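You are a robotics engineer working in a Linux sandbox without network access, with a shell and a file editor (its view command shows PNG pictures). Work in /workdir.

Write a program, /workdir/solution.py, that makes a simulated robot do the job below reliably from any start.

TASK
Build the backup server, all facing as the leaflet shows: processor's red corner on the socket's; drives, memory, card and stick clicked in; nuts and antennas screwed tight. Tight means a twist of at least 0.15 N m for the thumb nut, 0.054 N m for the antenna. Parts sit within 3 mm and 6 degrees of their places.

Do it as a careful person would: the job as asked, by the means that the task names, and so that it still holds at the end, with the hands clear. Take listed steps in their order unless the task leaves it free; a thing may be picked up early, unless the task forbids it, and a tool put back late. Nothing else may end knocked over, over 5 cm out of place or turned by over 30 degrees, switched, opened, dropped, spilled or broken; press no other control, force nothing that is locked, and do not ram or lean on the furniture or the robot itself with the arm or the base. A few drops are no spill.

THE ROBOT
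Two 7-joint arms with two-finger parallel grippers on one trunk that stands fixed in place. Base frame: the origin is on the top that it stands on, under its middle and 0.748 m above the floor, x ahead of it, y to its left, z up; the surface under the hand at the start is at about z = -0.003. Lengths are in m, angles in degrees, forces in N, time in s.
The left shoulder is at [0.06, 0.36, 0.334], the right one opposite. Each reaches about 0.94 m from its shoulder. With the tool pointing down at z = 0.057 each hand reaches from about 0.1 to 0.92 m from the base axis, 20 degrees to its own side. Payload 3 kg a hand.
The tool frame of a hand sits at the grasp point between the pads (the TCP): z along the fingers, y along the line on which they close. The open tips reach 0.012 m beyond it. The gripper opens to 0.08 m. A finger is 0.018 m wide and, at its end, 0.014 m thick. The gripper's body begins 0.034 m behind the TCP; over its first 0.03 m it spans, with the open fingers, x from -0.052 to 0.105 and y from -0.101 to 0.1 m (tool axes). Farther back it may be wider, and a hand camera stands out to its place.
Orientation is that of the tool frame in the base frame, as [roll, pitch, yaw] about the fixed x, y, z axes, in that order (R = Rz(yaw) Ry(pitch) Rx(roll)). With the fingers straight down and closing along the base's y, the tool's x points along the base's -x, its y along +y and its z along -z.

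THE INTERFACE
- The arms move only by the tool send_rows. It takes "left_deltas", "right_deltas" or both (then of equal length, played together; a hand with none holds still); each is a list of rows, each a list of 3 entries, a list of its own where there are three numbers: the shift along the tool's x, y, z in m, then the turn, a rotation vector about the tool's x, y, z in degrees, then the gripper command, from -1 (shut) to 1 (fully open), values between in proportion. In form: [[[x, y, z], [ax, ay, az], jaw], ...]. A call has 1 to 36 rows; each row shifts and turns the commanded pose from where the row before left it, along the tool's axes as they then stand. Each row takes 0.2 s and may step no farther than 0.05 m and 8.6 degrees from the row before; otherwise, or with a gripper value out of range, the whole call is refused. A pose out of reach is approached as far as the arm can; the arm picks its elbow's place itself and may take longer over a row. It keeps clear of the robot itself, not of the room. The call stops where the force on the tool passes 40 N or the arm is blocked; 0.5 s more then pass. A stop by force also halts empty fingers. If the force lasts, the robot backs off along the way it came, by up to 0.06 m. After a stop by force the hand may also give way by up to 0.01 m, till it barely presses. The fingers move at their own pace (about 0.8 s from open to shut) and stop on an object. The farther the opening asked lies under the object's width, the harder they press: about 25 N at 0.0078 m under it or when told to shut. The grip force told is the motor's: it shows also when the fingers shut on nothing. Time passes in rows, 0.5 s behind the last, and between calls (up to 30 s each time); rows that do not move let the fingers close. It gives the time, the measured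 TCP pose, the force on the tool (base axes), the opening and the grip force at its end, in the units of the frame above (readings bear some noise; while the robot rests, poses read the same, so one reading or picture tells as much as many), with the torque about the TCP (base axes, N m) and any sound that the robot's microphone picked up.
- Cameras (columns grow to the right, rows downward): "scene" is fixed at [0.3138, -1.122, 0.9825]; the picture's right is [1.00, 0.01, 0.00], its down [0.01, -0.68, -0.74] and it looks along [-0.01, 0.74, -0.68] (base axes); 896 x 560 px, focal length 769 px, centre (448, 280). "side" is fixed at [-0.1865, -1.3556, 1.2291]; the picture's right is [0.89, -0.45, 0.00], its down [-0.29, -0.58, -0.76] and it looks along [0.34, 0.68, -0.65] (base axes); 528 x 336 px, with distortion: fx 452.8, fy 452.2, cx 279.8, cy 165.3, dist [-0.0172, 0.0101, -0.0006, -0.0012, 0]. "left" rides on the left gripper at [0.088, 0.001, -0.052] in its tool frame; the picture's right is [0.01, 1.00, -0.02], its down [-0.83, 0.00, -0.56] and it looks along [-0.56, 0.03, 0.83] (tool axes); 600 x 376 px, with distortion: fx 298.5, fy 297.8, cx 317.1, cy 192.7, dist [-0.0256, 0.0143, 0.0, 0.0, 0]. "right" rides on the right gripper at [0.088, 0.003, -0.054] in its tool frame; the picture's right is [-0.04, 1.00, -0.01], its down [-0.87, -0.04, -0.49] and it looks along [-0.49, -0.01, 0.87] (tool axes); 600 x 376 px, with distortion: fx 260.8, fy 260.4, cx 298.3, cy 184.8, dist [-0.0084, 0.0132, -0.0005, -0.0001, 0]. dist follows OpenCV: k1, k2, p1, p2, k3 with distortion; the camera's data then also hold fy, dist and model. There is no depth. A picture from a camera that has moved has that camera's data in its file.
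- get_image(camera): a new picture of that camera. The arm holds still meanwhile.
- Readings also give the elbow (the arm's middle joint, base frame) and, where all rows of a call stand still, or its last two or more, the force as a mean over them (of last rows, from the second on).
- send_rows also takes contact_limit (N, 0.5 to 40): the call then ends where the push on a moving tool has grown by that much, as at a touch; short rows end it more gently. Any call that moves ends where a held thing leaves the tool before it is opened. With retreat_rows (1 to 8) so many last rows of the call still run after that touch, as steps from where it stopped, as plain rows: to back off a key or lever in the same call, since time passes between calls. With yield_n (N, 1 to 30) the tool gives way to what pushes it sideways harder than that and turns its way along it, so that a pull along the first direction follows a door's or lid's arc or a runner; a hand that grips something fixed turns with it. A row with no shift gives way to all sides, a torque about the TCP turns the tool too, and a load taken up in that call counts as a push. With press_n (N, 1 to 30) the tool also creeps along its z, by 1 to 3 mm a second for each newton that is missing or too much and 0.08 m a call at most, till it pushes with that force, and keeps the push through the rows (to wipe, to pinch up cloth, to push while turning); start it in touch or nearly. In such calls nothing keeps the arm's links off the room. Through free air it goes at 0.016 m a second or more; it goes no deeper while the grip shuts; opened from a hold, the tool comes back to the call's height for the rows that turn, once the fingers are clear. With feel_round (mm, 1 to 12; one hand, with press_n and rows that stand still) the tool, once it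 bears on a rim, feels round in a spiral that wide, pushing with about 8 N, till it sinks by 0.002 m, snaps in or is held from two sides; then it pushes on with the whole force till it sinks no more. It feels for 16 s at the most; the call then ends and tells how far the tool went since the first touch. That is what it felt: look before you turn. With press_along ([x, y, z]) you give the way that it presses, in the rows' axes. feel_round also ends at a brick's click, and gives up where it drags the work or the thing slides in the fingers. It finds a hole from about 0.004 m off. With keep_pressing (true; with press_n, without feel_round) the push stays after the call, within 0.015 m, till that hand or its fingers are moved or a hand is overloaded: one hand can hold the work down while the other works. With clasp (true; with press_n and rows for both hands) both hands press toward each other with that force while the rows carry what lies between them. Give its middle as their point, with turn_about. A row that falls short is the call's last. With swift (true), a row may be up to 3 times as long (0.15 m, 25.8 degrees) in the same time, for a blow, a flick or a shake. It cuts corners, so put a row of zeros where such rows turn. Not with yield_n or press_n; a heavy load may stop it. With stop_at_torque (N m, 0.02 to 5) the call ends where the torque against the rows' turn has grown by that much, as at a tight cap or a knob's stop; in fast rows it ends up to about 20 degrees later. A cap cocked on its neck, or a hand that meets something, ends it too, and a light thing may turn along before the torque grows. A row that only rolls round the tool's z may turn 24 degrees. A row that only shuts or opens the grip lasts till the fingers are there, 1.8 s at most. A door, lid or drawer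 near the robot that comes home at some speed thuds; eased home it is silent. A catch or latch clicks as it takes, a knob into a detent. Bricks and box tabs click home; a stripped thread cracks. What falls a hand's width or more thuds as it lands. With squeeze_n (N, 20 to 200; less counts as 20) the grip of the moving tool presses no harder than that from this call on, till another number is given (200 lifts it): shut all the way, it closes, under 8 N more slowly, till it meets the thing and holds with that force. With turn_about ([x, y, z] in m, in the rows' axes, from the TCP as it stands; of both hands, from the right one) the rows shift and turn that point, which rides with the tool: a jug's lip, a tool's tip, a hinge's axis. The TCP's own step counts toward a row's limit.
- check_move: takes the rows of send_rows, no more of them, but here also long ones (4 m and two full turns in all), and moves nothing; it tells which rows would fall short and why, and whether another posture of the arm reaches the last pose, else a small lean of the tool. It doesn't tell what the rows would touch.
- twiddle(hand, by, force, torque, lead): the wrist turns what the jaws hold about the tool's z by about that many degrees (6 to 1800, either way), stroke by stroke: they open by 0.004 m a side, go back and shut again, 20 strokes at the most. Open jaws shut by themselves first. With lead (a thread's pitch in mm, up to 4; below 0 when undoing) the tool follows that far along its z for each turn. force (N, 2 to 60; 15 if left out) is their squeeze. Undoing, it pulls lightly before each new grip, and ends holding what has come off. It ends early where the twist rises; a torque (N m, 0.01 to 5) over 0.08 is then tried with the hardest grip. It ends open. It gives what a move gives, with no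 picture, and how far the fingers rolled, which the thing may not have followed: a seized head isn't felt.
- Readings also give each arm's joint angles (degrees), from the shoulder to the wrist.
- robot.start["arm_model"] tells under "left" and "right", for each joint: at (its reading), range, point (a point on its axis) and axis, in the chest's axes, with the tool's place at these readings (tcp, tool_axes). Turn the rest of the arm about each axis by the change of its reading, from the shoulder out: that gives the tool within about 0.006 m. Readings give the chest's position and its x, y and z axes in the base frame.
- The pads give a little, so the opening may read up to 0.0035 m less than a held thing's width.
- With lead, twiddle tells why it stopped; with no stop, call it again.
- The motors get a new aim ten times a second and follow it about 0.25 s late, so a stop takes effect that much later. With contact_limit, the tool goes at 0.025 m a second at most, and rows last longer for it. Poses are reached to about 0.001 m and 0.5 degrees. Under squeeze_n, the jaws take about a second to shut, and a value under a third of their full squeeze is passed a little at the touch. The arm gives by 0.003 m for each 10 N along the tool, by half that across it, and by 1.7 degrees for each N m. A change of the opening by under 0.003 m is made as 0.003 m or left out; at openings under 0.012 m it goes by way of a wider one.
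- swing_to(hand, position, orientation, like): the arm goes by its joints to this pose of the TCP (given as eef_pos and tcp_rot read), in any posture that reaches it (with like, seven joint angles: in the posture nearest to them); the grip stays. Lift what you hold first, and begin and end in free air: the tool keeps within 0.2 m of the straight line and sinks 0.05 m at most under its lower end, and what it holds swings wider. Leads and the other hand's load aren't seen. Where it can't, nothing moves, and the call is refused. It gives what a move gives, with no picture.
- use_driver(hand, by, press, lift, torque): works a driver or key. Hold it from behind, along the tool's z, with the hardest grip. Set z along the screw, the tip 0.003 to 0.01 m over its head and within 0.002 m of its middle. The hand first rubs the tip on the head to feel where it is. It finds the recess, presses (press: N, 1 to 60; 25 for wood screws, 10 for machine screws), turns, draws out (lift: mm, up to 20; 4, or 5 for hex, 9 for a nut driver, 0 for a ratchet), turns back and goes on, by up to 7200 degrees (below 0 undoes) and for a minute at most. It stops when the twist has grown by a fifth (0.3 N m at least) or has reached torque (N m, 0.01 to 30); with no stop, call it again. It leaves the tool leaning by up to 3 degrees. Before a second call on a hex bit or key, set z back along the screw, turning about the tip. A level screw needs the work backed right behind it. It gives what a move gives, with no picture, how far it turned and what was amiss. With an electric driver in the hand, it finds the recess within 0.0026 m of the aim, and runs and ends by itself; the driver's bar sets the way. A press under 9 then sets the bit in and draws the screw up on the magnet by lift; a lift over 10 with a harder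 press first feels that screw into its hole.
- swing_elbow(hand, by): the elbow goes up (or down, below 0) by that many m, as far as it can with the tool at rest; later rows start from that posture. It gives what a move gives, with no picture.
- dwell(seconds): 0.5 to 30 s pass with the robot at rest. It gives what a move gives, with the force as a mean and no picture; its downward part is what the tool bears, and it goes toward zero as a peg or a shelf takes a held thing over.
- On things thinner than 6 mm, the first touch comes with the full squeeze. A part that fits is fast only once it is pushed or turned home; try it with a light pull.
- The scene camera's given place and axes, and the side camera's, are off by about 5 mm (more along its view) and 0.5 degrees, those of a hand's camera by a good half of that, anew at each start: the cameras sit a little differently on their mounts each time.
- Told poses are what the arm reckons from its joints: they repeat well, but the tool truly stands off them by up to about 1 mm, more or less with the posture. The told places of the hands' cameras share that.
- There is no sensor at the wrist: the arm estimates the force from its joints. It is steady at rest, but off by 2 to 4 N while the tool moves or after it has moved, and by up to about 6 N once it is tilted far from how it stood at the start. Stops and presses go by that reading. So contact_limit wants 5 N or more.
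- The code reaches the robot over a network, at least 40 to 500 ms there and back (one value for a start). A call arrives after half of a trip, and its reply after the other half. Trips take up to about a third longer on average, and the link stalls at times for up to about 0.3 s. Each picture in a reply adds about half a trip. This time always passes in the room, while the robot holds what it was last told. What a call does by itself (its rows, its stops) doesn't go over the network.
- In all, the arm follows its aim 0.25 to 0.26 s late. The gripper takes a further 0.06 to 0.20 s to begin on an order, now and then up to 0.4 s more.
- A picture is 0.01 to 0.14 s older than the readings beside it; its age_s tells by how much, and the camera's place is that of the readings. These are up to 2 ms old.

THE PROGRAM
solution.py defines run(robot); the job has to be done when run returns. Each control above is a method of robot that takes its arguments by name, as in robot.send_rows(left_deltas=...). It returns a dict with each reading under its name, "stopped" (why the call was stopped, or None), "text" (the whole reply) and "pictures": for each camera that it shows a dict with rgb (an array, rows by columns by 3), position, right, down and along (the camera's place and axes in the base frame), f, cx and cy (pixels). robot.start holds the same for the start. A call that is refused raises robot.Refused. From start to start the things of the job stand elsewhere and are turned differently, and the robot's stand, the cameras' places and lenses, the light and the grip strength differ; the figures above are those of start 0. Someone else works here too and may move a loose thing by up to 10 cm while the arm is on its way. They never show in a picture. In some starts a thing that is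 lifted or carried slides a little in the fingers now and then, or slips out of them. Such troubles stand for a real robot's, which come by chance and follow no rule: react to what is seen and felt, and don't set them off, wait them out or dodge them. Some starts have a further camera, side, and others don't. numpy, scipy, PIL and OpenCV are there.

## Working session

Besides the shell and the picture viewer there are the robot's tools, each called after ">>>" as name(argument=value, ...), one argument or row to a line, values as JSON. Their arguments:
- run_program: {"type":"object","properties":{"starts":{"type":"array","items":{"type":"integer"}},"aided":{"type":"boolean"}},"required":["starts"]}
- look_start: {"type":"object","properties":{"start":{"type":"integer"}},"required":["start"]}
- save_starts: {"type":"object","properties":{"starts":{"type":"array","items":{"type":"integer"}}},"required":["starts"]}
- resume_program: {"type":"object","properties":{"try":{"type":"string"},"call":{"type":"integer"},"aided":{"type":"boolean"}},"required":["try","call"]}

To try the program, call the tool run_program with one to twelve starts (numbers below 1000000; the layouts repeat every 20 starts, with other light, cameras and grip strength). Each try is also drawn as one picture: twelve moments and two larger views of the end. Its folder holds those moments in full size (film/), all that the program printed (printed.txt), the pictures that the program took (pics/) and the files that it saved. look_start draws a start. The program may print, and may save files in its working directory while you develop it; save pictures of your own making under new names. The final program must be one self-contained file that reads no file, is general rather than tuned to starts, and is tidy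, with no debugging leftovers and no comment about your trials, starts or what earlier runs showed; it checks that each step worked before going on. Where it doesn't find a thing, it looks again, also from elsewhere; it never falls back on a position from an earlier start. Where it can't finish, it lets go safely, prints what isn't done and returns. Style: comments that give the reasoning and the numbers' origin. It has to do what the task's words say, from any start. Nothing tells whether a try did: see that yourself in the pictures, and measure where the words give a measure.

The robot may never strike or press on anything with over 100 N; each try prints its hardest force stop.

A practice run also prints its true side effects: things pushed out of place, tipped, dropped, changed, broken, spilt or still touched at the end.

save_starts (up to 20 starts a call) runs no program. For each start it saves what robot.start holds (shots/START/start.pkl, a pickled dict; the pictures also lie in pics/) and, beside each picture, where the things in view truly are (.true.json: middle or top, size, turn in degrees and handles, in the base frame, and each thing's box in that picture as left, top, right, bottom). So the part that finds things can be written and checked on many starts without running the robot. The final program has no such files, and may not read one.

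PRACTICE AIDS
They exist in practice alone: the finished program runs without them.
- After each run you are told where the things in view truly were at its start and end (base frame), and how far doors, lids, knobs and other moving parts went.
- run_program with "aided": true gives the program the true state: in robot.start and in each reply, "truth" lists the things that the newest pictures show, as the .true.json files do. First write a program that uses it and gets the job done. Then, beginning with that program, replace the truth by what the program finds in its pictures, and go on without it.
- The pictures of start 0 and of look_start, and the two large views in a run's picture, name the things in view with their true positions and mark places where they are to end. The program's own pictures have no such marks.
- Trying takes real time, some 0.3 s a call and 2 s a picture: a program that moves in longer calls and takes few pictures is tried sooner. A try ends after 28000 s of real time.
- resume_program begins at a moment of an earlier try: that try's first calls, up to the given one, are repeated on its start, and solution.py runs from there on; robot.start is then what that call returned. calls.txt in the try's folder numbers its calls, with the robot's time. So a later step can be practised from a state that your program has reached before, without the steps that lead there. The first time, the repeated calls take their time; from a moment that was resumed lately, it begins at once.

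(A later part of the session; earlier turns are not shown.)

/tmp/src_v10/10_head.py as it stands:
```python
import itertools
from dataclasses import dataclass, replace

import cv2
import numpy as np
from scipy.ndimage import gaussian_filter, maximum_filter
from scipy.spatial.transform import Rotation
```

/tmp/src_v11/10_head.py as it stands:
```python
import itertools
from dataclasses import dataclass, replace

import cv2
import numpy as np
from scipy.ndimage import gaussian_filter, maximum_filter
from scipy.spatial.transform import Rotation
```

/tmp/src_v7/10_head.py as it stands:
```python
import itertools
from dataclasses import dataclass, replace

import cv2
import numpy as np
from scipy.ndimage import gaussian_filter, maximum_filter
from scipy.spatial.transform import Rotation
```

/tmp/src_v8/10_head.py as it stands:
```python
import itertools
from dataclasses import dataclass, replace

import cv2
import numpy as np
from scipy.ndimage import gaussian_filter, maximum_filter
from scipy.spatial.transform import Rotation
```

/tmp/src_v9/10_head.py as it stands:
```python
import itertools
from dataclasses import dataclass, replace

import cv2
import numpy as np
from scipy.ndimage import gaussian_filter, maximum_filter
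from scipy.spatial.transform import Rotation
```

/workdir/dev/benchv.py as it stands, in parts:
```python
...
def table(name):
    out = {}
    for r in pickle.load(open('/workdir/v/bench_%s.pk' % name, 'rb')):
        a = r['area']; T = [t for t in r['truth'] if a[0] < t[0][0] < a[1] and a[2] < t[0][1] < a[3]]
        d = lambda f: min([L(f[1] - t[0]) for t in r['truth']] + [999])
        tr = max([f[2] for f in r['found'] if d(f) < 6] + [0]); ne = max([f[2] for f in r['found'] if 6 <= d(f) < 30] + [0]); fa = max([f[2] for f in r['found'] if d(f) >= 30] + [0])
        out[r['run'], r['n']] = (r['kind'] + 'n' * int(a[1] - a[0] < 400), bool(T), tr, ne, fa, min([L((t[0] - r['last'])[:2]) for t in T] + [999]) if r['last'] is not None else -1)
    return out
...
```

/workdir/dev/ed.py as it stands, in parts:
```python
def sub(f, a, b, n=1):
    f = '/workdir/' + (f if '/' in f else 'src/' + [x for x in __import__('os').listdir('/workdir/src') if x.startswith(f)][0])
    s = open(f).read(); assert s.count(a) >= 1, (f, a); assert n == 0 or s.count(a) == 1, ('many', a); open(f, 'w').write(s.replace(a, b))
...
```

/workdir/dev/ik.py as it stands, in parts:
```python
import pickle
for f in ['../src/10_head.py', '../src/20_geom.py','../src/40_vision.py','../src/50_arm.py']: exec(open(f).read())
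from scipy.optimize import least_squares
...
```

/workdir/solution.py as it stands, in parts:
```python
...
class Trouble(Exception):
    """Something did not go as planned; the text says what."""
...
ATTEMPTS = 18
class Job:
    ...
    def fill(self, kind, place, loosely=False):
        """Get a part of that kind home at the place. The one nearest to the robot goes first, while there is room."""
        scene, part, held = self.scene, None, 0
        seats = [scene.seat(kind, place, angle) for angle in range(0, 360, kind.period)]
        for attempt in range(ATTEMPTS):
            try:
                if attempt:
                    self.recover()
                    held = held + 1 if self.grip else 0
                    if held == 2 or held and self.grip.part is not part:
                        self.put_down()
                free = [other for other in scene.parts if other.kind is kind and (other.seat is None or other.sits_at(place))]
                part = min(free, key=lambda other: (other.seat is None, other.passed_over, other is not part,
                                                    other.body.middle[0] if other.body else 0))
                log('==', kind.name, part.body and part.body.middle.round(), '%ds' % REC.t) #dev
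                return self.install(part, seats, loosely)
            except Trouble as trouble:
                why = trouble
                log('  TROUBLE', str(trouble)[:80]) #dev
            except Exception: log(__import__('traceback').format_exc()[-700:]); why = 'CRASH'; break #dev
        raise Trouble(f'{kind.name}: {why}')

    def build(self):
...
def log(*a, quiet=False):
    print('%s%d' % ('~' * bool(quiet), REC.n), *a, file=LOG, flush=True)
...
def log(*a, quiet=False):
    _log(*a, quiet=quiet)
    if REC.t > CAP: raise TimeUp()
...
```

```bash
cd /workdir && cat src/48_scene.py; ls runs | tail -3; cat dev/names.py | head -40
```

```text
# ---------------------------------------------------------------------------------------------
# What is known of the things on the table
# ---------------------------------------------------------------------------------------------

class Part:
    def __init__(self, kind):
        self.kind = kind
        self.body = None            # None while it is not found
        self.first = None           # its body in the first pictures
        self.last_seen = None       # its place when it was lost
        self.seat = None            # its pose on the server, once it has entered its seat
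        self.home = False
        self.turned = 0             # how far it has been screwed on
        self.thread = 0             # and how far it runs freely
        self.passed_over = 0        # how often no hand got at it
        self.trust = 0.0            # in the way that it faces, once it has been taken
        self.doubted = 0            # how often it was not clearly seen in its seat
        self.missed = []            # where the fingertips were when a grasp failed
        self.dragged = []           # the places that it has been drawn towards
        self.refuted = []           # the places where a closer look or a grasp did not find it

    @property
    def was_lost(self):
        return self.last_seen is not None

    def sits_at(self, place):
        return self.seat is not None and length(self.seat[:2, 3] / self.body.scale - place) < 8

    def lose(self):
        self.last_seen, self.body, self.seat, self.trust = self.body.middle, None, None, 0.0

    def refute(self):
        self.refuted.append(self.body.middle)
        self.lose()

    def odds(self, place):
        """0 to 1: how far a place is to be believed. Few things bounce or roll farther than 100 mm."""
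        near = np.interp(length((place - self.last_seen)[:2]), (80, 220), (1, 0.8)) if self.was_lost else 1
        return near * 0.8 ** sum(length(place - other) < 12 for other in self.refuted)


class Scene:
    def __init__(self, shoulders):
        self.server = self.first_server = self.ground = None
        self.table = -np.inf        # its height
        self.fixed = [Body(TRUNK, np.eye(4))] + [Body(COLUMN, shift(*shoulder)) for shoulder in shoulders]
        self.other_hand = []        # while it holds out a part
        self.parts = [Part(kind) for kind in PLAINEST_FIRST for _ in kind.places]
        self.first_backdrops, self.holders = [], []
        self.set_down = []          # the open places used so far; one may have been on a mat's edge

    def bodies(self, *but):
        found = [part.body for part in self.parts if part not in but] + [self.server] + self.fixed + self.other_hand
        return [body for body in found if body is not None and body not in but]

    def room(self, bodies, but=None):
        """The least gap to anything. Fingers and parts may go down to the table, the rest stays over the holders."""
        heights = [one.bottom - self.table - (HOLDER_TOP if one.shape in (PALM, CAMERA) else -4) for one in bodies]
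        return min(heights + [one.gap(other) for one in bodies for other in self.bodies(but)])

    def open_place(self, shoulder, but):
        """A place in easy reach that is far from all things. The floor looks like the table, so it is well inside."""
        grid = level((200, 480, -400, 400), self.table + 15, 10)
        to_border = cv2.distanceTransform(np.uint8(self.ground > 0), cv2.DIST_L2, 3) * MAP_STEP
        rooms = [read_map(to_border, WORK_AREA, grid), 200 - abs(length((grid - shoulder)[..., :2]) - 500),
                 *(body.distance(grid) for body in self.bodies(but)), *(body.distance(grid) - 10 for body in self.holders),
                 *(length(grid - place) + 25 for place in self.set_down[-2:])]
        self.set_down.append(grid.reshape(-1, 3)[np.min(rooms, axis=0).argmax()])
        return self.set_down[-1][:2]

    def seat(self, kind, place, angle):
        return shift(*np.r_[place, kind.floor] * self.server.scale) @ turn(z=kind.yaw + angle)

    def free_places(self, kind):
        return [place for place in kind.places if not any(part.kind is kind and part.sits_at(place) for part in self.parts)]

    def put_server(self, server):
        self.server = server
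        for part in self.parts:
            if part.seat is not None:
                part.body = part.body.at(server.pose @ part.seat)

    def support(self, view, held):
        """The share of the outlines of the server and the parts in it that the picture bears out."""
        bodies = [self.server] + [part.body for part in self.parts if part.home]
        edges = [edges for body in bodies for edges in edges_of(body, [view], self.bodies(body, held), 3)]
        return best_step(edges, leeway(0.3, 0.1), 3, 10)[1] if edges else 0.0

    def settled(self, body):
        """The body laid level, and on the table, a mat or the pedestal if it is near one of these."""
        axes = body.pose[:3, :3].T
        upmost = max([*axes, *-axes], key=lambda axis: axis[2])
        body = body.spun(np.degrees(np.arccos(min(upmost[2], 1))), unit(np.cross(upmost, UP)))
        over = min(body.bottom - self.table - np.array([0, MAT, PEDESTAL]) * body.scale, key=abs)
        return body.at(shift(z=-over * (abs(over) < 5)) @ body.pose)

    def measure(self, body, views, others, doubt, aslant=False):
        """The fit of a part that is some `doubt` mm off. Even if it may lie aslant, level is likelier."""
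        yaw = 75 * doubt / body.shape.radius
        starts, fits = [body], []
        if aslant:
            for lean in (7, 3):     # its top is what showed its colour, so that stays in place
                top = shift(*body.middle[:2], body.corners[:, 2].max())
                body, score = fit(body, views, leeway_about(top, body, (doubt, doubt, 3, lean, lean, yaw)), others, 100)
            starts, fits = starts + [body], [(body, score - 0.08)]
        return best(fits + [fit(self.settled(start), views, leeway(doubt, 0.4, 0, yaw), others) for start in starts])

    def credit(self, kind, body, views, known):
        """A factor for the share of a part's outline that shows."""
        if kind is PROCESSOR and lean_of(body.pose) < 140:      # pedestal and socket are squares, too
            return np.interp(front_shown(kind, body, views, known), (-0.3, 0.1), (0.6, 1))
        black_on_dark = kind.colour == 'black' and self.server.hides(body.middle[None], -1e4 * UP)[0]
        return 1.3 if black_on_dark else 1.0

    def search(self, kind, views, area, known, attitudes):
        """Parts of that kind that rest level in the area, apart from the known bodies, as (body, merit).

        Colour proposes them, and their edges have to bear them out.
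        """
        scale, floors = self.server.scale, [0, MAT] + [PEDESTAL] * (kind is PROCESSOR)
        margin = 6 if kind is CELL else -1                          # any bluish edge could pass for the cell
        weight, proposed, found = read_map(self.ground, WORK_AREA, level(area, 0)), [], []
        for floor, attitude in itertools.product(floors, attitudes):
            depths = kind.depths if lean_of(attitude) < 45 else (3 if kind.tight else 1,)
            body = resting(kind, scale, attitude, self.table + floor * scale)
            proposed += guesses(body, kind.colour, depths, views, area, weight)
        free = (guess for guess in sorted(proposed, key=lambda guess: -guess[1]) if stands_free(guess[0], known, margin))
        for body, contrast in itertools.islice(free, (4 + 2 * len(kind.places)) * len(floors)):
            yaws = (0, 45, 90, 135) if kind is CELL else (0,)       # a mere glint may be all of its colour
            body, score = best(self.measure(faced(kind, body.spun(yaw), views, known), views, known, 2.0) for yaw in yaws)
            inside = read_map(self.ground, WORK_AREA, body.middle[None, None]).item()
            found.append((body, score * np.sqrt(min(contrast / 0.3, 1)) * inside * self.credit(kind, body, views, known)))
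            body.note = contrast, score #dev
        return found

    def find_parts(self, views):
        """Look for each part, standing and then lying."""
        for kind in PLAINEST_FIRST:
            stages, found = [(UPRIGHT, 1.0), (kind.fallen, 0.9)], []
            for part in [part for part in self.parts if part.kind is kind]:
                known = self.bodies()
                while stages and best(found)[1] < SURE:
                    attitudes, prior = stages.pop(0)
                    found += [(body, prior * merit) for body, merit in self.search(kind, views, WORK_AREA, known, attitudes)]
                body, merit = best(found)
                if merit > LIKELY:
                    part.first = part.body = faced(kind, body, views, known)
                    found = [pair for pair in found if stands_free(pair[0], [body], 3)]
                    if kind not in (HEAT_SINK, FAN, NUT) and lean_of(body.pose) < 20:
                        self.holders.append(holder_of(body))
                log('  found', kind.name, round(merit, 2), len(stages), part.body and (np.array(body.note), six(body.pose), true_error(part)), quiet=merit > .45) #dev

    def backdrop(self, view):
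        things = [(self.server, self.first_server), *((part.body, part.first) for part in self.parts if part.body),
                  *((body, None) for body in self.fixed)]
        return Backdrop(view, things, self.table)

    def new_places(self, kind, backdrops, area):
        """The places at which most is new, in lumps of a part's size."""
        grid = np.array([level(area, self.table + z, 6) for z in range(3, 140, 6)])
        weight = np.maximum(read_map(self.ground, WORK_AREA, grid[0]), 0.3)
        new = gaussian_filter(weight * news_at(backdrops, grid)[0].clip(0) ** 2, kind.shape.radius / 18)
        peaks = (new == maximum_filter(new, 5)) & (new > 0.002)
        return grid[peaks][np.argsort(-new[peaks])[:6]]

    def fit_anyhow(self, kind, place, backdrops):
        """The part that best explains what is new round the place, as (body, merit)."""
        views, known, scale, fits = [one.view for one in backdrops], self.bodies(), self.server.scale, []
        spread = (2.5, 2.5, 2.5, *[100 / kind.shape.radius] * 3)
        for body in tumbled(Body(kind.shape, shift(*place - kind.shape.middle * scale), scale), backdrops, known, self.table):
            ends = sorted([body, likenesses(kind, body, True)[0]], key=lambda one: lean_of(one.pose))
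            ends = ends[:1] if kind.ends or kind.underside or kind is CELL else ends    # upright, unless colours say otherwise
            starts = [faced(kind, one, views, known, True) for one in ends]
            starts += [body.at(starts[0].pose @ shift(z=plug)) for plug in (-13, 13) if kind is STICK]  # it hardly shows
            fits += [fit(one, views, leeway_about(shift(*one.middle), one, spread), known, 100) for one in starts]
        body, score = self.measure(faced(kind, best(fits)[0], views, known, True), views, known, 1.0, True)
        body.note = -1, score #dev
        afloat = min(body.bottom - self.table - MAT, *(body.gap(other) for other in known + self.holders))
        return body, score * self.credit(kind, body, views, known) * np.interp(afloat, (5, 15), (1, 0.4))

    def search_anew(self, part, views, area):
        """Like `search`, for a part that has been moved or has fallen: also aslant, in a seat or on other things."""
        if len(views) < 2:
            return []
        kind, known, seated = part.kind, self.bodies(), []
        backdrops = [self.backdrop(view).compared(self.first_backdrops) for view in views]
        for place in self.free_places(kind):
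            home = Body(kind.shape, self.server.pose @ self.seat(kind, place, 0), self.server.scale)
            body, score = fit(faced(kind, home, views, known, True), views, leeway(0.4, 2, 1.5, 0.5), known)
            seated.append((body, score * self.credit(kind, body, views, known)))
            body.note = -2, score #dev
        resting_level = self.search(kind, views, area, known, UPRIGHT + kind.fallen)    # maybe back at its first place
        anyhow = [self.fit_anyhow(kind, place, backdrops) for place in self.new_places(kind, backdrops, area)]
        return [(body, merit * novelty(kind, body, backdrops, unchanged) * part.odds(body.middle))
                for found, unchanged in ((seated, 0.3), (resting_level, 0.75), (anyhow, 0)) for body, merit in found]

    def note_seat(self, part):
        """A part that has dropped squarely into a seat is pushed home there."""
        kind = part.kind
        for place, angle in itertools.product(self.free_places(kind), range(0, 360, kind.period)):
            seat = self.seat(kind, place, angle)
            off = inverse(self.server.pose @ seat) @ part.body.pose
            if length(off[:2, 3]) < 2.5 and -3 < off[2, 3] < kind.depth - kind.entry and length(rotvec(off)) < 16:
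                part.seat = seat @ shift(z=max(off[2, 3], 0))
        self.put_server(self.server)

042_start206
042_start211
042_start218
import dis, builtins, ast, re
src = open('/workdir/solution.py').read(); G = {}; code = compile(src, 's', 'exec'); exec(code, G)
used = set()
def walk(c):
    for i in dis.get_instructions(c):
        if i.opname in ('LOAD_GLOBAL', 'LOAD_NAME'): used.add(i.argval)
        if i.opname == 'LOAD_GLOBAL' and i.argval not in G and not hasattr(builtins, i.argval): print('UNDEFINED', i.argval, c.co_name)
    for k in c.co_consts:
        if hasattr(k, 'co_code'): walk(k)
walk(code)
print('unused', [n for n in G if n not in used and not n.startswith('__') and n != 'run'])
T = ast.parse(src)
defined = {n.name for n in ast.walk(T) if isinstance(n, ast.FunctionDef)} | {n.attr for n in ast.walk(T) if isinstance(n, ast.Attribute) and isinstance(n.ctx, ast.Store)} | {n.target.id for n in ast.walk(T) if isinstance(n, ast.AnnAssign)}
loads = [n for n in ast.walk(T) if isinstance(n, ast.Attribute) and isinstance(n.ctx, ast.Load)]
print('attrs', {n.attr for n in loads if n.attr not in defined and re.search(r'(self|scene|part|arm|grip|kind|body|view|other)$', ast.unparse(n.value))})
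print('unused methods', [f.name for c in ast.walk(T) if isinstance(c, ast.ClassDef) for f in c.body if isinstance(f, ast.FunctionDef) and f.name not in {n.attr for n in loads} and not f.name.startswith('_')])
```

```bash
cd /workdir && cat src/40_vision.py src/45_find.py src/46_fallen.py | grep -v '#dev' | grep -n '#\|"""' | cut -c1-190
```

```text
3:# ---------------------------------------------------------------------------------------------
4:# Pictures, and fitting shapes to the edges in them
5:# ---------------------------------------------------------------------------------------------
7:# Hues drift by some 20 degrees, so a colour is only a direction among the logarithms of R, G and B.
17:    """Where a camera sits on its hand: as told, and the error of that once it is measured."""
24:        """The tool's angles are told to 0.1 degrees only, so the mean of many readings is kept."""
45:    """A hand camera's picture, freed of distortion; what the fingers cover is not valid."""
50:        self.centre = np.array([picture['cx'], picture['cy']]) - 0.5    # told from the pixel's corner
60:        self.slack = np.eye(4)          # what the arm's reckoning is off by in this one posture
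61:        self.load = []                  # what the hand carries hides a part of the picture, too
90:        """How much of that colour the picture has at the pixels: 0 for white."""
91:        rgb = sample(self.rgb, pixels, cv2.INTER_LINEAR) + 8        # keeps the grain out of the dark
95:        """Which points lie in the picture and behind none of the others."""
103:        """The numbers of the body's edge points that show here."""
113:    """What one picture shows across a body's outline, up to `reach` pixels to either side.
117:    """
124:        self.share = np.minimum(length(along) * shape.share[shown] / 3, 1)      # 3 pixels make one measure
134:        strength = here / (3 + 0.06 * colour[:, 2:-2].mean(2))                  # against grain and shading
140:        # Pixels across the edge for each mm, degree or unit of scale of the body or the camera.
154:    """The sum of the `ways` (rows of 7, one standard deviation each) that lays the outline on edges.
157:    """
171:    return steps[chosen] @ ways, weight[chosen].sum() / (share.sum() + 5)      # a few points prove little
179:    """The ways in which a body may be off by so many mm along and degrees about the frame's axes."""
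191:    """The body moved onto the pictures' edges, and the share of its outline that they bear out."""
207:    """Fit the server's pose and scale together with the errors of the cameras' mounts.
211:    """
246:# ---------------------------------------------------------------------------------------------
247:# Finding things
248:# ---------------------------------------------------------------------------------------------
250:WORK_AREA = (40, 680, -640, 640)        # x and y of the table in front of the robot
251:LIKELY, SURE = 0.32, 0.55               # shares of an outline: clutter bears out a quarter of any
252:MAP_STEP = 2                            # about a pixel and a half in the survey
274:    """How much of the colour the pictures agree on at the grid's points, and where two or more see."""
284:    """The server, to some 4 mm: the bare green of its board is looked for in a map from above."""
299:    """The leaflet, which the hands must keep clear of, by the two dark pictures in its lowest row."""
312:    """Take the tops of the memory slots as each camera's white."""
322:    """A map of the work area: 1 on table and mats, 0 on the trays, the leaflet and the robot.
326:    """
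339:    """Likely places of the body (shifted level and turned about the vertical), with their contrast.
344:    """
371:    """A part in that attitude, lengthwise along x, with its middle over the origin and its lowest point at z."""
378:    """The wooden holder round a standing part's foot, or the processor's pedestal: its walls are 4 mm thick."""
388:    """Whether the body is neither in nor under another."""
393:    """For each picture of a face: a weight for how well it shows, and how much more of the colour the first spots have."""
404:    """The pictures' votes on whether the red corner, chip or label is where the body has it: above 0 if so.
407:    """
414:    """The votes for an underside on the body's top, or its contacts, plug or label at its other end."""
423:                     if abs(more) > 0.3)                # a drive's plain back says nothing
428:    """The body in each of its turns that leave its outline as it is."""
435:    """The body turned so that it faces as the pictures show it, with `trust` votes for the way that it faces now.
438:    """
446:# ---------------------------------------------------------------------------------------------
447:# Finding what has fallen. It may lie anyhow, but it lies where the first pictures showed nothing.
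448:# ---------------------------------------------------------------------------------------------
451:    """For every second pixel of a picture: its colour, and the point of the known things that it should show.
454:    """
471:        self.slack = 1 + cv2.dilate(moved, np.ones((3, 3)))     # in another place a part is lit differently
479:        """Set the news: 1 where none of the first pictures has that colour, -1 where one has, 0 where none tells."""
486:            shade = np.clip(now.sum(1) / (then.sum(1) + 1e-3), 0.4, 1)      # new shadows count for little
488:            light = change.mean(1)                  # between pictures it differs four times as much as the hue
500:        """The pixels that the body covers, and those in a narrow band round them."""
508:    """How new the pictures find the points in space, and how much like a new edge: two arrays of -1 to 1."""
518:    """0 to 1: whether what the body covers is new and has the part's colour, unlike what lies round it.
521:    """
530:    colourless = kind is PROCESSOR and lean_of(body.pose) > 140     # its underside is as green as the board
536:    """Turns and places, the best first: random ones keep each random step that adds worth, and the worst drop out."""
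552:    """The body, near its place, in some poses in which it fills what is new and has its edges on new edges."""
562:        values[:, near] = -0.3                      # no worse than that, as a drive may have dropped into a bay
574:        """Edgeways to the cameras, a plate fits any one strong edge; showing its face, it explains more."""
```

```bash
cd /workdir && cat dev/ed.py dev/tr.sh; sed -n 1,60p dev/log.py; head -c 1500 runs/042_start206/calls.txt; ls runs/042_start206
```

```text
def sub(f, a, b, n=1):
    f = '/workdir/' + (f if '/' in f else 'src/' + [x for x in __import__('os').listdir('/workdir/src') if x.startswith(f)][0])
    s = open(f).read(); assert s.count(a) >= 1, (f, a); assert n == 0 or s.count(a) == 1, ('many', a); open(f, 'w').write(s.replace(a, b))
def between(f, a, b, new):
    f = '/workdir/src/' + [x for x in __import__('os').listdir('/workdir/src') if x.startswith(f)][0]
    s = open(f).read(); i = s.index(a); j = s.index(b, i) if b else len(s); open(f, 'w').write(s[:i] + new + s[j:])
#!/bin/bash
for r in /workdir/runs/$1_*; do echo "== ${r##*start} $(tail -1 $r/printed.txt | cut -c1-60)"; grep -a "STOP\|TROUBLE\|VERDICT\|GIVEN\|not entered\|TIGHT\|MOVED\|DRAG\|Trace" $r/log.txt | sed "s/np.float64//g;s/stopped in row//;s/the force on the tool//;s/(the readings are from after the//;s/the commanded pose is now the measured one//;s/('antenna', ., 'missing'),\?//g;s/  */ /g" | grep -v "TROUBLE [0-9]\|VERDICT \(good\|\[ *\]\)" | cut -c1-120 | head -${2:-12}; done

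np.set_printoptions(precision=2, suppress=True, linewidth=200)
def start_log(robot):
    global REC, LOG
    REC = Recorder(robot); LOG = open('log.txt', 'w'); return REC
def log(*a, quiet=False):
    print('%s%d' % ('~' * bool(quiet), REC.n), *a, file=LOG, flush=True)
def six(T): return np.r_[T[:3, 3], rotvec(T)].round(1)
def dump_cal(job): _pk.dump((job.scene.server.pose, job.scene.server.scale, {a.name: a.mount.error for a in job.arms}, {a.name: a.mount.white for a in job.arms}), open('cal.pk', 'wb'))
def true_error(part, body=None):
    body = body or part.body
    t = min([t for t in REC.truth or [] if t['name'] == part.kind.name], key=lambda t: length(np.array(t['centre']) * 1e3 - body.middle), default=None)
    true_error.size = length(np.array(t['centre']) * 1e3 - body.middle) if t else 0
    if t: return '%s y%d t%d' % (((np.array(t['centre']) * 1e3 - body.middle) @ body.pose[:3, :3]).round(1), 0 if part.kind.tight else round(wrap(t['yaw'] + part.kind.yaw - yaw_of(body.pose), part.kind.period)), t['tilt'])
def show(job, name):
    a = job.grip.arm; r = a.reply
    log("  " + name, six(job.off_seat())[:3], (r['stopped'] or '').split('): ')[-1][:40], r.get('heard') or '', r.get('fingers rolled') or '', quiet=name == "twiddle" and not r["stopped"])
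class TimeUp(BaseException): pass
CAP = 3000
_log = log
def log(*a, quiet=False):
    _log(*a, quiet=quiet)
    if REC.t > CAP: raise TimeUp()
_run = run
def run(robot):
    try: _run(robot)
    except TimeUp: print('TIME UP'); _log('TIME UP')
    _log('END %ds' % REC.t)
SEEN = {}
def note_truth(job):
    T = REC.truth or []; srv = [t for t in T if t['name'] == 'backup server']
    if not srv or job.scene.server is None: return
    S = srv[0]['size'][0] / .28; B = shift(srv[0]['centre'][0] * 1e3, srv[0]['centre'][1] * 1e3, srv[0]['foot_top_z'][0] * 1e3) @ turn(z=srv[0]['yaw'])
    for k in LEAFLET_ORDER:
        for i, place in enumerate(k.places):
            for t in T:
                if t['name'] == k.name:
                    off = apply(inverse(B), np.array(t['centre']) * 1e3) - np.r_[place, k.floor + k.shape.middle[2]] * S
                    if length(off) < 13: SEEN[k.name, i] = off, 0 if k.tight else wrap(t['yaw'] - srv[0]['yaw'], k.period), 0 if k is CELL else t['tilt']
_look = Job.look
def look_(job, arm):
    v = _look(job, arm); note_truth(job); return v
Job.look = look_
_build = Job.build
def build_(job):
    _build(job)
    if REC.truth:
        x, y = job.scene.server.middle[:2]; job.sweep(job.working, (x - 40, x + 60), (y - 70, y + 70))
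        bad = [(k.name, i, *([s[0].round(1).tolist(), round(s[1]), s[2]] if s else ['missing'])) for k in LEAFLET_ORDER for i in range(len(k.places)) for s in [SEEN.get((k.name, i))] if not s or length(s[0]) > 2.6 or abs(s[1]) > 4 or s[2] > 4]
        _log('VERDICT', bad or 'good')
Job.build = build_
def dump_case(job, part, views, area):
    P = lambda b: b and b.pose; sc = job.scene
    _pk.dump(dict(n=REC.n, part=sc.parts.index(part), pics=[v.n for v in views], area=area, server=sc.server.pose, fixed=sc.fixed[-1].pose, first_pics=[b.view.n for b in sc.first_backdrops],
                  parts=[(P(p.first), P(p.body), p.seat, p.last_seen, p.home) for p in sc.parts]), open('cases.pk', 'ab'))
_alook = Arm.look
def alook_(arm):
    v = _alook(arm); v.n = REC.n; return v
Arm.look = alook_
1 0.1 s get_image
2 0.3 s get_image
3 1.4 s send_rows
4 2.4 s send_rows
5 4.7 s send_rows
6 7.1 s swing_to
7 12.3 s send_rows
8 14.1 s swing_to
9 17.1 s swing_to
10 17.2 s check_move
11 19.6 s send_rows
12 19.7 s get_image
13 19.9 s check_move
14 22.1 s send_rows
15 22.2 s get_image
16 22.4 s check_move
17 23.6 s send_rows
18 23.7 s get_image
19 23.9 s check_move
20 26.1 s send_rows
21 26.2 s get_image
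22 26.4 s check_move
23 28.4 s send_rows
24 28.4 s get_image
25 28.6 s check_move
26 30.1 s send_rows
27 30.2 s get_image
28 30.4 s check_move
29 32.8 s send_rows
30 32.9 s get_image
31 33.1 s check_move
32 34.6 s send_rows
33 34.7 s get_image
34 34.9 s check_move
35 36.2 s send_rows
36 36.3 s get_image
37 41.1 s send_rows
38 43.9 s swing_to
39 46.8 s swing_to
40 46.9 s check_move
41 49.3 s send_rows
42 49.4 s get_image
43 49.6 s check_move
44 50.9 s send_rows
45 51.0 s get_image
46 51.2 s check_move
47 52.4 s send_rows
48 52.5 s get_image
49 52.7 s check_move
50 54.3 s send_rows
51 54.4 s get_image
52 54.6 s check_move
53 56.0 s send_rows
54 56.1 s get_image
55 56.4 s check_move
56 58.0 s send_rows
57 58.1 s get_image
58 58.3 s check_move
59 59.9 s send_rows
60 60.0 s get_image
61 60.2 s check_move
62 61.6 s send_rows
63 61.7 s get_image
64 61.9 s check_move
65 63.1 s send_rows
66 63.2 s get_image
67 65.9 s check_move
68 68.5 s send_rows
69 68.6 s get_image
70 68.8 s check_move
71 71.7 s send_rows
72 71.8 s get_image
73 72.0 s check_move
74 74.8 s send_rows
75 75.0 s get_imagecal.pk
calls.txt
film
film.png
log.txt
pics
printed.txt
rec.pk
solution.py
```

```bash
cd /workdir && python3 - <<'E'
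exec(open('dev/ed.py').read())
s = open('src/10_head.py').read()
open('src/10_head.py','w').write('''"""Build the backup server in the order of its leaflet.

The hand cameras survey the table. Colour proposes where a thing is, and a model of its edges, fitted
to several pictures, gives its pose; the server serves to measure how the cameras sit on the hands.
Each part is measured again from near, taken so that it will face as the leaflet shows, felt into the
mouth of its seat, and then pushed till it clicks or screwed on till the twist is reached. Depth, sound,
twist or a closer look tell whether that worked. What has been moved or has fallen is looked for again,
and passed from hand to hand if it has to be stood up.
"""

''' + s)
sub('60', """            except Trouble as trouble:
                why = trouble
                log('  TROUBLE', str(trouble)[:80]) #dev
            except Exception: log(__import__('traceback').format_exc()[-700:]); why = 'CRASH'; break #dev
        raise Trouble(f'{kind.name}: {why}')
""", """            except Trouble as trouble:
                print(f'{kind.name}: {trouble}')
                log('  TROUBLE', str(trouble)[:80]) #dev
            except Exception: log(__import__('traceback').format_exc()[-700:]); break #dev
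        raise Trouble(f'the {kind.name} is not home after {ATTEMPTS} attempts')
""")
sub('60', """    except Trouble as trouble:
        print('Stopped:', trouble)
""", """    except Exception as trouble:        # whatever it is, the hands must not stay in the work
        print('Stopped:', repr(trouble))
""")
E
cat > dev/final.sh <<'E'
#!/bin/bash
cd /workdir; cat src/*.py | grep -v '#dev$' | python3 -c "
import sys, re
sys.stdout.write(re.sub(r'\n{2,}(?=# -{20,}\n# \w)', '\n\n\n', sys.stdin.read()))" > solution.py; python3 -m py_compile solution.py; python3 dev/names.py
E
bash dev/final.sh; wc solution.py; awk 'length>130' solution.py | wc -l; awk 'length>120' solution.py | wc -l; grep -n 'log(\|show(\|\.note\|notes' solution.py | head; python3 -m pyflakes solution.py 2>&1 | head; rm -rf /tmp/src_v12; cp -r src /tmp/src_v12; df -h /workdir | tail -1
```

```text
unused []
attrs {'sum'}
unused methods []
  2424  16100 130359 solution.py
0
36
445:        mount.note(inverse(tool) @ self.told)
475:        return np.maximum(np.log(rgb / np.float32(self.mount.white + 8)) @ np.float32(COLOURS[colour]), -1)
870:            change = np.log((now + 0.1) / (shade[:, None] * then + 0.1))
909:            tint += list(np.log(one.colour[zone] + 0.06) @ COLOURS[kind.colour])
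1622:        return np.log(5 + np.min([other.distance(around + way) for other in things], axis=0).clip(0)).mean() - barred
1820:        self.scene.note_seat(part)
python3.13: No module named pyflakes
/dev/vda        252G  8.5G   73G  11% /
```

```bash
cd /workdir && cat src/40_vision.py src/45_find.py | grep -v '#dev'
```

```text
# ---------------------------------------------------------------------------------------------
# Pictures, and fitting shapes to the edges in them
# ---------------------------------------------------------------------------------------------

# Hues drift by some 20 degrees, so a colour is only a direction among the logarithms of R, G and B.
COLOURS = {'red': (1, -0.8, -0.2), 'teal': (-1, 0.7, 0.3), 'green': (-0.7, 1, -0.3), 'yellow': (0.3, 0.7, -1),
           'steel': (-1.1, -0.7, 2), 'warm': (1.2, 0.8, -2), 'black': (-0.3, -0.3, 0)}


def ramp(value, zero, one):
    return np.clip((value - zero) / (one - zero), 0, 1)


class Mount:
    """Where a camera sits on its hand: as told, and the error of that once it is measured."""

    def __init__(self):
        self.readings, self.told, self.error = [], np.eye(4), np.eye(4)
        self.white = np.full(3, 130.0)

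    def note(self, reading):
        """The tool's angles are told to 0.1 degrees only, so the mean of many readings is kept."""
        if len(self.readings) < 12:
            self.readings.append(reading)
            self.told = shift(*np.median(self.readings, axis=0)[:3, 3])
            self.told[:3, :3] = Rotation.from_matrix(np.array(self.readings)[:, :3, :3]).mean().as_matrix()

    @property
    def pose(self):
        return self.told @ self.error


def fingers(tool, width):
    return [Body(FINGER, tool @ turn(z=angle) @ shift(y=width / 2)) for angle in (0, 180)]


def sample(image, pixels, how=cv2.INTER_CUBIC):
    pixels = np.float32(pixels)
    return cv2.remap(image, pixels[..., 0], pixels[..., 1], how, borderMode=cv2.BORDER_REPLICATE)


class View:
    """A hand camera's picture, freed of distortion; what the fingers cover is not valid."""

    def __init__(self, picture, mount, tool, width):
        self.mount = mount
        self.focal = np.array([picture['f'], picture.get('fy', picture['f'])])
        self.centre = np.array([picture['cx'], picture['cy']]) - 0.5    # told from the pixel's corner
        lens = np.array([[self.focal[0], 0, self.centre[0]], [0, self.focal[1], self.centre[1]], [0, 0, 1]])
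        size = picture['rgb'].shape[1::-1]
        u, v = cv2.initUndistortRectifyMap(lens, np.float64(picture.get('dist', np.zeros(5))), None, lens, size,
                                           cv2.CV_32FC1)
        plain = sample(np.float32(picture['rgb']), np.dstack([u, v]), cv2.INTER_LANCZOS4)
        self.rgb = cv2.GaussianBlur(plain.clip(0, 255), (0, 0), 0.6)
        self.valid = np.pad(((u > 3) & (v > 3) & (u < size[0] - 4) & (v < size[1] - 4))[3:-3, 3:-3], 3)
        self.told = shift(*1000 * np.asarray(picture['position']))
        self.told[:3, :3] = Rotation.from_matrix(np.c_[picture['right'], picture['down'], picture['along']]).as_matrix()
        self.slack = np.eye(4)          # what the arm's reckoning is off by in this one posture
        self.load = []                  # what the hand carries hides a part of the picture, too
        mount.note(inverse(tool) @ self.told)
        covered = np.zeros(self.valid.shape, np.uint8)
        for finger in fingers(self.tool, width):
            for corners in finger.world(FINGER.corners).reshape(-1, 8, 3):
                cv2.fillConvexPoly(covered, cv2.convexHull(np.int32(self.pixels(corners).clip(-5e3, 5e3))), 1)
        self.valid &= cv2.dilate(covered, np.ones((11, 11), np.uint8)) == 0

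    @property
    def camera(self):
        return self.told @ self.mount.error @ self.slack

    @property
    def eye(self):
        return self.camera[:3, 3]

    @property
    def tool(self):
        return self.told @ inverse(self.mount.told)

    def pixels(self, points):
        seen = apply(inverse(self.camera), points)
        return seen[..., :2] / np.maximum(seen[..., 2:], 1e-3) * self.focal + self.centre

    def index(self, pixels):
        whole = np.clip(np.round(pixels), 0, np.array(self.valid.shape[::-1]) - 1).astype(int)
        return whole[..., 1], whole[..., 0]

    def tint(self, pixels, colour):
        """How much of that colour the picture has at the pixels: 0 for white."""
        rgb = sample(self.rgb, pixels, cv2.INTER_LINEAR) + 8        # keeps the grain out of the dark
        return np.maximum(np.log(rgb / np.float32(self.mount.white + 8)) @ np.float32(COLOURS[colour]), -1)

    def sees(self, points, others=()):
        """Which points lie in the picture and behind none of the others."""
        seen = self.valid[self.index(self.pixels(points))]
        for body in (*self.load, *others):
            if seen.any():
                seen[seen] = ~body.hides(points[seen], self.eye)
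        return seen

    def outline(self, body, others=()):
        """The numbers of the body's edge points that show here."""
        shape = body.shape
        towards = unit(body.local(self.eye) - shape.points)
        one, other = (towards * shape.one).sum(1), (towards * shape.other).sum(1)
        shown = np.flatnonzero(np.where(shape.crease, np.maximum(one, other) > 0.1, (one > 0) != (other > 0)))
        lifted = body.world(shape.points[shown] + 0.5 * (shape.one[shown] + shape.other[shown]))
        return shown[self.sees(lifted, [body, *others])]


class Edges:
    """What one picture shows across a body's outline, up to `reach` pixels to either side.

    For each point and each offset, `place` is the offset of the picture's edge next to it and
    `trust` (0 to 1) says how distinct that edge is.
    """

    def __init__(self, view, body, shown, reach):
        shape = body.shape
        points = body.world(shape.points[shown])
        pixels = view.pixels(points)
        along = view.pixels(body.world(shape.points[shown] + shape.along[shown])) - pixels
        self.share = np.minimum(length(along) * shape.share[shown] / 3, 1)      # 3 pixels make one measure
        along = unit(along)
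        across = along[:, ::-1] * [-1, 1]
        offsets = np.arange(-2 * reach - 2, 2 * reach + 3) / 2
        strip = pixels[:, None] + offsets[:, None] * across[:, None]
        colour = sum(sample(view.rgb, strip + step * along[:, None]) for step in (-1.2, 0, 1.2)) / 3
        slope = length(colour[:, 2:] - colour[:, :-2])
        before, here, after = slope[:, :-2], slope[:, 1:-1], slope[:, 2:]
        offsets = offsets[2:-2]
        place = offsets + 0.25 * np.clip((before - after) / (before - 2 * here + after - 1e-6), -1, 1)
        strength = here / (3 + 0.06 * colour[:, 2:-2].mean(2))                  # against grain and shading
        trust = (here >= before) * (here > after) * strength ** 2 / (strength ** 2 + 1)
        trust *= view.valid[view.index(strip[:, 2:-2])]
        nearness = np.float32(1 / (1 + (offsets[:, None] - offsets) ** 2))
        nearest = (trust[:, None, :] * nearness).argmax(2)
        self.place, self.trust = np.take_along_axis(place, nearest, 1), np.take_along_axis(trust, nearest, 1)
        # Pixels across the edge for each mm, degree or unit of scale of the body or the camera.
        seen = apply(inverse(view.camera), points)
        pull = np.c_[across * view.focal, -(across * view.focal * seen[:, :2]).sum(1) / seen[:, 2]] / seen[:, 2:]
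        self.by_camera = -np.c_[pull, np.radians(np.cross(seen, pull))]
        pull, lever = pull @ view.camera[:3, :3].T, points - body.pose[:3, 3]
        self.by_body = np.c_[pull, np.radians(np.cross(lever, pull)), (pull * lever).sum(1)]


def edges_of(body, views, others, reach):
    shown = [view.outline(body, others) for view in views]
    return [Edges(view, body, numbers, reach) for view, numbers in zip(views, shown) if len(numbers)]


def best_step(edges, ways, reach, tries):
    """The sum of the `ways` (rows of 7, one standard deviation each) that lays the outline on edges.

    Like edges lie side by side (fins, slots), so the robust fit starts from many random sums.
    """
    place, trust, share, moves = (np.concatenate([getattr(e, name) for e in edges])
                                  for name in ('place', 'trust', 'share', 'by_body'))
    moves = moves @ ways.T
    count, free = moves.shape
    squares = (moves[:, :, None] * moves[:, None, :]).reshape(count, -1)
    steps = np.random.default_rng(0).normal(size=(tries, free)) * np.linspace(0, 1.2, tries)[:, None] ** 0.3
    for width in (3, 2, 2, 1.5, 1.5, 1, 1, 1):
        offsets = steps @ moves.T
        at = np.arange(count), np.clip(np.round(2 * (offsets + reach)), 0, 4 * reach).astype(int)
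        weight = share * trust[at] / (1 + ((place[at] - offsets) / width) ** 2) ** 2
        stiffness = (weight @ squares).reshape(-1, free, free) + np.eye(free)
        steps = np.linalg.solve(stiffness, ((weight * place[at]) @ moves)[..., None])[..., 0]
    chosen = (weight.sum(1) - 0.5 * (steps ** 2).sum(1)).argmax()
    return steps[chosen] @ ways, weight[chosen].sum() / (share.sum() + 5)      # a few points prove little


def leeway(place=0.0, height=0.0, lean=0.0, yaw=0.0, scale=0.0):
    return np.diag([place, place, height, lean, lean, yaw, scale])


def leeway_about(frame, body, spread):
    """The ways in which a body may be off by so many mm along and degrees about the frame's axes."""
    lever, axes = body.pose[:3, 3] - frame[:3, 3], frame[:3, :3].T
    shifts = [np.r_[axis, 0, 0, 0, 0] for axis in axes]
    turns = [np.r_[np.cross(np.radians(axis), lever), axis, 0] for axis in axes]
    return np.array(shifts + turns) * np.array(spread)[:, None]


def best(fits):
    return max(fits, key=lambda pair: pair[1], default=(None, 0.0))


def fit(body, views, ways, others=(), tries=60):
    """The body moved onto the pictures' edges, and the share of its outline that they bear out."""
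    rough = edges_of(body, views, others, 1)
    if not rough:
        return body, 0.0
    doubt = np.percentile(length(np.vstack([e.by_body for e in rough]) @ ways.T), 90)
    score = 0.0
    for reach, count in ((int(min(3 + 2.5 * doubt, 20)), tries), (3, 1), (3, 1)):
        edges = edges_of(body, views, others, reach)
        if not edges:
            return body, 0.0
        step, score = best_step(edges, ways, reach, count)
        body = Body(body.shape, nudged(body.pose, step, body.pose[:3, 3]), body.scale * (1 + step[6]))
    return body, score


def calibrate(server, views, ways):
    """Fit the server's pose and scale together with the errors of the cameras' mounts.

    The mounts are told some 3 mm and 0.3 degrees off, far more than a slot's play. Each picture is
    first laid on the server by itself; the joint fit then hands that slack over to the mounts.
    """
    mounts = list(dict.fromkeys(view.mount for view in views))
    scores = []
    for view in views:
        alone, score = fit(server, [view], ways, tries=200)
        view.slack = view.slack @ inverse(view.camera) @ server.pose @ inverse(alone.pose) @ view.camera
        scores.append(score)
    used = [view for view, score in zip(views, scores) if score > 0.65 * np.median(scores)]
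    first = 7 + 6 * len(mounts)
    for loose in (8, 4, 2, 1, 1, 1, 1, 1):
        errors = [mount.error for mount in mounts] + [view.slack for view in used]
        state = np.concatenate([np.zeros(7)] + [np.r_[error[:3, 3], rotvec(error)] for error in errors])
        spread = np.r_[10, 10, 10, 1e-3, 1e-3, 5, 0.05, np.tile(np.repeat([3, 0.5], 3), len(mounts)),
                       np.tile(np.repeat([0.25, 0.05], 3), len(used)) * loose]
        stiffness, load = np.diag(spread ** -2), -state / spread ** 2
        for number, view in enumerate(used):
            for edges in edges_of(server, [view], (), 2):
                off = edges.place[:, 4]
                weight = edges.share * edges.trust[:, 4] / (1 + off ** 2) ** 2
                moves = np.c_[edges.by_body, edges.by_camera, edges.by_camera]
                at = np.r_[:7, 7 + 6 * mounts.index(view.mount) + np.r_[:6], first + 6 * number + np.r_[:6]]
                stiffness[np.ix_(at, at)] += moves.T @ (moves * weight[:, None])
                load[at] += moves.T @ (weight * off)
        step = np.linalg.solve(stiffness, load)
        server = Body(SERVER, nudged(server.pose, step, server.pose[:3, 3]), server.scale * (1 + step[6]))
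        changes = [shift(*change[:3]) @ turn(*change[3:]) for change in step[7:].reshape(-1, 6)]
        for mount, change in zip(mounts, changes):
            mount.error = mount.error @ change
        for view, change in zip(used, changes[len(mounts):]):
            view.slack = view.slack @ change
    for view in views:
        view.slack = np.eye(4)
    return server


# ---------------------------------------------------------------------------------------------
# Finding things
# ---------------------------------------------------------------------------------------------

WORK_AREA = (40, 680, -640, 640)        # x and y of the table in front of the robot
LIKELY, SURE = 0.32, 0.55               # shares of an outline: clutter bears out a quarter of any
MAP_STEP = 2                            # about a pixel and a half in the survey


def level(area, z, step=MAP_STEP):
    x, y = np.meshgrid(np.arange(area[0], area[1] + 1, step), np.arange(area[2], area[3] + 1, step))
    return np.dstack([x, y, np.full(x.shape, float(z))])


def area_round(point, reach):
    return point[0] - reach, point[0] + reach, point[1] - reach, point[1] + reach


def read_map(values, area, points):
    return sample(values, (points[..., :2] - area[::2]) / MAP_STEP, cv2.INTER_LINEAR)


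def turned_pattern(pattern, yaw):
    middle = (len(pattern) - 1) / 2
    return cv2.warpAffine(np.float32(pattern), cv2.getRotationMatrix2D((middle, middle), -yaw, 1), pattern.shape)


def overlay(views, grid, colour):
    """How much of the colour the pictures agree on at the grid's points, and where two or more see."""
    pixels = [view.pixels(grid) for view in views]
    valid = np.array([view.valid[view.index(at)] for view, at in zip(views, pixels)])
    tints = np.array([view.tint(at, colour) for view, at in zip(views, pixels)])
    count = np.float32(np.maximum(valid.sum(0), 1))
    mean = (valid * tints).sum(0) / count
    return mean - 0.7 * np.sqrt((valid * (tints - mean) ** 2).sum(0) / count), count > 1


def find_server(views):
    """The server, to some 4 mm: the bare green of its board is looked for in a map from above."""
    grid = level((0, 640, -440, 440), PRINT_TOP - 4, 4)
    green = np.float32(ramp(overlay(views, grid, 'green')[0], -0.1, 0.4))
    points, sky, tried = level((-180, 180) * 2, 0, 4).reshape(-1, 3), 1e4 * UP, []
    for scale in (0.93, 0.97, 1.01, 1.05):
        under, over = (SERVER.hides(points / scale + (PRINT_TOP + up) * UP, sky).reshape(91, 91) for up in (-1, 1))
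        for yaw in range(0, 360, 2):
            match = cv2.matchTemplate(green, turned_pattern(under & ~over, yaw), cv2.TM_CCOEFF_NORMED)
            _, score, _, (column, row) = cv2.minMaxLoc(match)
            tried.append((score, *grid[row + 45, column + 45, :2], yaw, scale))
    _, x, y, yaw, scale = max(tried)
    return Body(SERVER, shift(x, y, -4) @ turn(z=yaw), scale)


def find_leaflet(views, table):
    """The leaflet, which the hands must keep clear of, by the two dark pictures in its lowest row."""
    strip = level((-400, 400, 4, 96), 0, 4)
    x, y, _ = np.moveaxis(level((-200, 200, 4, 96), 0, 4), 2, 0)
    dark = np.float32((abs(x - 119) < 56) & (abs(y - 46) < 35) | (abs(x + 42) / 60 + abs(y - 50) / 36 < 1))
    tried = []
    for ahead, yaw in itertools.product(range(400, 680, 10), range(-20, 21, 5)):
        pose = shift(ahead, 0, table) @ turn(z=yaw)
        match = cv2.matchTemplate(overlay(views, apply(pose @ LEAN_BACK, strip), 'black')[0], dark, cv2.TM_CCOEFF_NORMED)
        tried.append((match.max(), pose @ shift(y=200 - 4 * match.argmax())))
    return fit(Body(LEAFLET, max(tried, key=lambda pair: pair[0])[1]), views, leeway(6, 2, 0, 3))[0]


def balance(server, views):
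    """Take the tops of the memory slots as each camera's white."""
    spots = server.world([(x + dx, y + dy, MEMORY.rim + 0.2)
                          for x, y in MEMORY_SLOTS for dx in range(-30, 31, 10) for dy in (-4, 4)])
    for mount in {view.mount for view in views}:
        colours = [view.rgb[view.index(view.pixels(spots[view.sees(spots, [server])]))]
                   for view in views if view.mount is mount]
        mount.white = np.median(np.vstack(colours + [mount.white]), axis=0)


def find_ground(views, server):
    """A map of the work area: 1 on table and mats, 0 on the trays, the leaflet and the robot.

    Table and mats are pale and warm. Patches of that under 20 mm do not count, and holes in it under
    140 mm are what stands there. It fades out at its border, where a tray's rim could pass for a part.
    """
    grid = level(WORK_AREA, server.pose[2, 3] + MAT / 2)
    warm, seen = overlay(views, grid, 'warm')
    usual = np.median(warm[seen])
    bare = seen & (warm > min(0.35 * usual, 0.25)) & (warm < usual + 1.3) | (Body(TRAY, server.pose, 1.1).distance(grid) < 10)
    small, large = (cv2.getStructuringElement(cv2.MORPH_ELLIPSE, (size // MAP_STEP + 1,) * 2) for size in (20, 140))
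    _, patches = cv2.connectedComponents(cv2.morphologyEx(np.uint8(bare), cv2.MORPH_OPEN, small))
    wide = (patches > 0) & (np.bincount(patches.flat)[patches] * MAP_STEP ** 2 > 120 ** 2)
    ground = cv2.morphologyEx(np.pad(np.uint8(wide), 40), cv2.MORPH_CLOSE, large)
    return ramp(cv2.distanceTransform(ground, cv2.DIST_L2, 3)[40:-40, 40:-40] * MAP_STEP, 5, 30)


def guesses(body, colour, depths, views, area, weight):
    """Likely places of the body (shifted level and turned about the vertical), with their contrast.

    A point on the body has its colour from all sides; a point in the air beside it only from some.
    So the pictures are laid over each other in planes some `depths` under its top, and these maps
    are searched for its cross-sections. They have to stand out to both sides, as no mere edge does.
    """
    top, reach = body.corners[:, 2].max(), length(body.corners[:, :2]).max()
    places, half = level(area, 0), MAP_STEP * int(reach / MAP_STEP + 6)
    yaws = np.arange(0, 180, np.degrees(1.5 * MAP_STEP / reach))
    match = np.zeros((len(yaws), 2, *places.shape[:2]), np.float32)
    for depth in depths:
        agreed, seen = overlay(views, level(area, top - depth), colour)
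        weight = weight * cv2.erode(np.uint8(seen), np.ones((7, 7)))
        around = level((-half, half) * 2, top - depth)
        outside = body.distance(around) / MAP_STEP
        inner, rim = ramp(outside, 0.5, -0.5), (outside > 1) & (outside < 4)
        for j, side in enumerate((rim & (around[..., 1] >= 0), rim & (around[..., 1] <= 0))):
            for i, yaw in enumerate(yaws):
                match[i, j] += cv2.filter2D(agreed, -1, turned_pattern(inner / inner.sum() - side / side.sum(), yaw))
    match = match.min(1) * np.float32(weight / len(depths))
    peaks, found = match.max(0), []
    for i, j in np.argwhere((peaks == cv2.dilate(peaks, np.ones((9, 9)))) & (peaks > 0.15)):
        pose = shift(*places[i, j]) @ turn(z=yaws[match[:, i, j].argmax()])
        on, off = (read_map(agreed, area, apply(pose, around[None, zone]))
                   for zone in (inner > 0.9 * inner.max(), (outside > 2.5) & (outside < 5.5)))
        contrast = min(peaks[i, j], on.mean() - np.percentile(off, 88))
        if contrast > 0.08:
            found.append((body.at(pose @ body.pose), contrast))
    return found


def resting(kind, scale, attitude, z):
    """A part in that attitude, lengthwise along x, with its middle over the origin and its lowest point at z."""
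    long, wide, _ = np.ptp(apply(attitude, kind.shape.corners), axis=0)
    body = Body(kind.shape, turn(z=90 * (wide > long + 1)) @ attitude, scale)
    return body.at(shift(*-body.middle[:2], z - body.bottom) @ body.pose)


def holder_of(body):
    """The wooden holder round a standing part's foot, or the processor's pedestal: its walls are 4 mm thick."""
    long, wide, high = body.shape.high
    return Body(Shape([block(0, 0, 2 * long + 8, 2 * wide + 8, -9, min(0.35 * high, 20))]), body.pose, body.scale)


def stands_in(body, holder):
    return length((body.middle - holder.middle)[:2]) < 8 and abs(body.pose[2, 2]) > 0.95


def stands_free(body, others, margin=-1):
    """Whether the body is neither in nor under another."""
    return not any(body.gap(other) < margin or other.hides(body.middle[None], 1e4 * UP)[0] for other in others)


def tinted(body, colour, spots, normal, views, others):
    """For each picture of a face: a weight for how well it shows, and how much more of the colour the first spots have."""
    for view in views:
        weight = min(280 * unit(view.eye - body.middle) @ body.pose[:3, :3] @ normal / length(view.eye - body.middle), 1)
        if weight > 0.15:
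            tints = [view.tint(view.pixels(points[None]), colour)[0, view.sees(points, [body, *others])]
                     for points in map(body.world, spots)]
            if all(map(len, tints)):
                yield weight, np.median(tints[0]) - sum(map(np.median, tints[1:]))


def front_shown(kind, body, views, others):
    """The pictures' votes on whether the red corner, chip or label is where the body has it: above 0 if so.

    A near picture from straight ahead gives some 0.3 either way, one from aside or afar less.
    """
    normal, halfway = (UP, 0.25) if kind is PROCESSOR else (FRONT[:3, 2], 0.6)
    return sum(weight * np.clip(more - halfway, -0.4, 0.4)
               for weight, more in tinted(body, 'red', kind.front, normal, views, others))


def reversal_shown(kind, body, views, others):
    """The votes for an underside on the body's top, or its contacts, plug or label at its other end."""
    if kind.underside:
        return sum(weight * np.clip(more - 0.2, -0.3, 0.3)
                   for weight, more in tinted(body, kind.underside[0], kind.underside[1:], UP, views, others))
    votes = 0.0
    for side in (-1, 1) if kind.ends else ():
        spots = [lattice(kind.shape.high[0] * np.linspace(-0.5, 0.5, 5), side * (kind.shape.high[1] + 0.3), height)
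                 for height in kind.ends]
        votes -= sum(weight * more for weight, more in tinted(body, 'red', spots, (0, side, 0), views, others)
                     if abs(more) > 0.3)                # a drive's plain back says nothing
    return votes


def likenesses(kind, body, end_for_end=False):
    """The body in each of its turns that leave its outline as it is."""
    middle = shift(*kind.shape.middle[2] * body.scale * UP)
    return [body.at(body.pose @ middle @ turn(y=180 * end_for_end) @ turn(z=angle) @ inverse(middle))
            for angle in range(0, 360, 90 if kind is PROCESSOR else min(kind.period, 180))]


def faced(kind, body, views, others, fallen=False, trust=0.0):
    """The body turned so that it faces as the pictures show it, with `trust` votes for the way that it faces now.

    Only what has fallen can be the other way up.
    """
    ways_up = [likenesses(kind, body, end_for_end) for end_for_end in {False, fallen or lean_of(body.pose) > 20}]
    turned = min(ways_up, key=lambda turned: reversal_shown(kind, turned[0], views, others))
    if not kind.front:
        return turned[0]
    return max(turned, key=lambda one: front_shown(kind, one, views, others) + trust * (one is turned[0]))
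```

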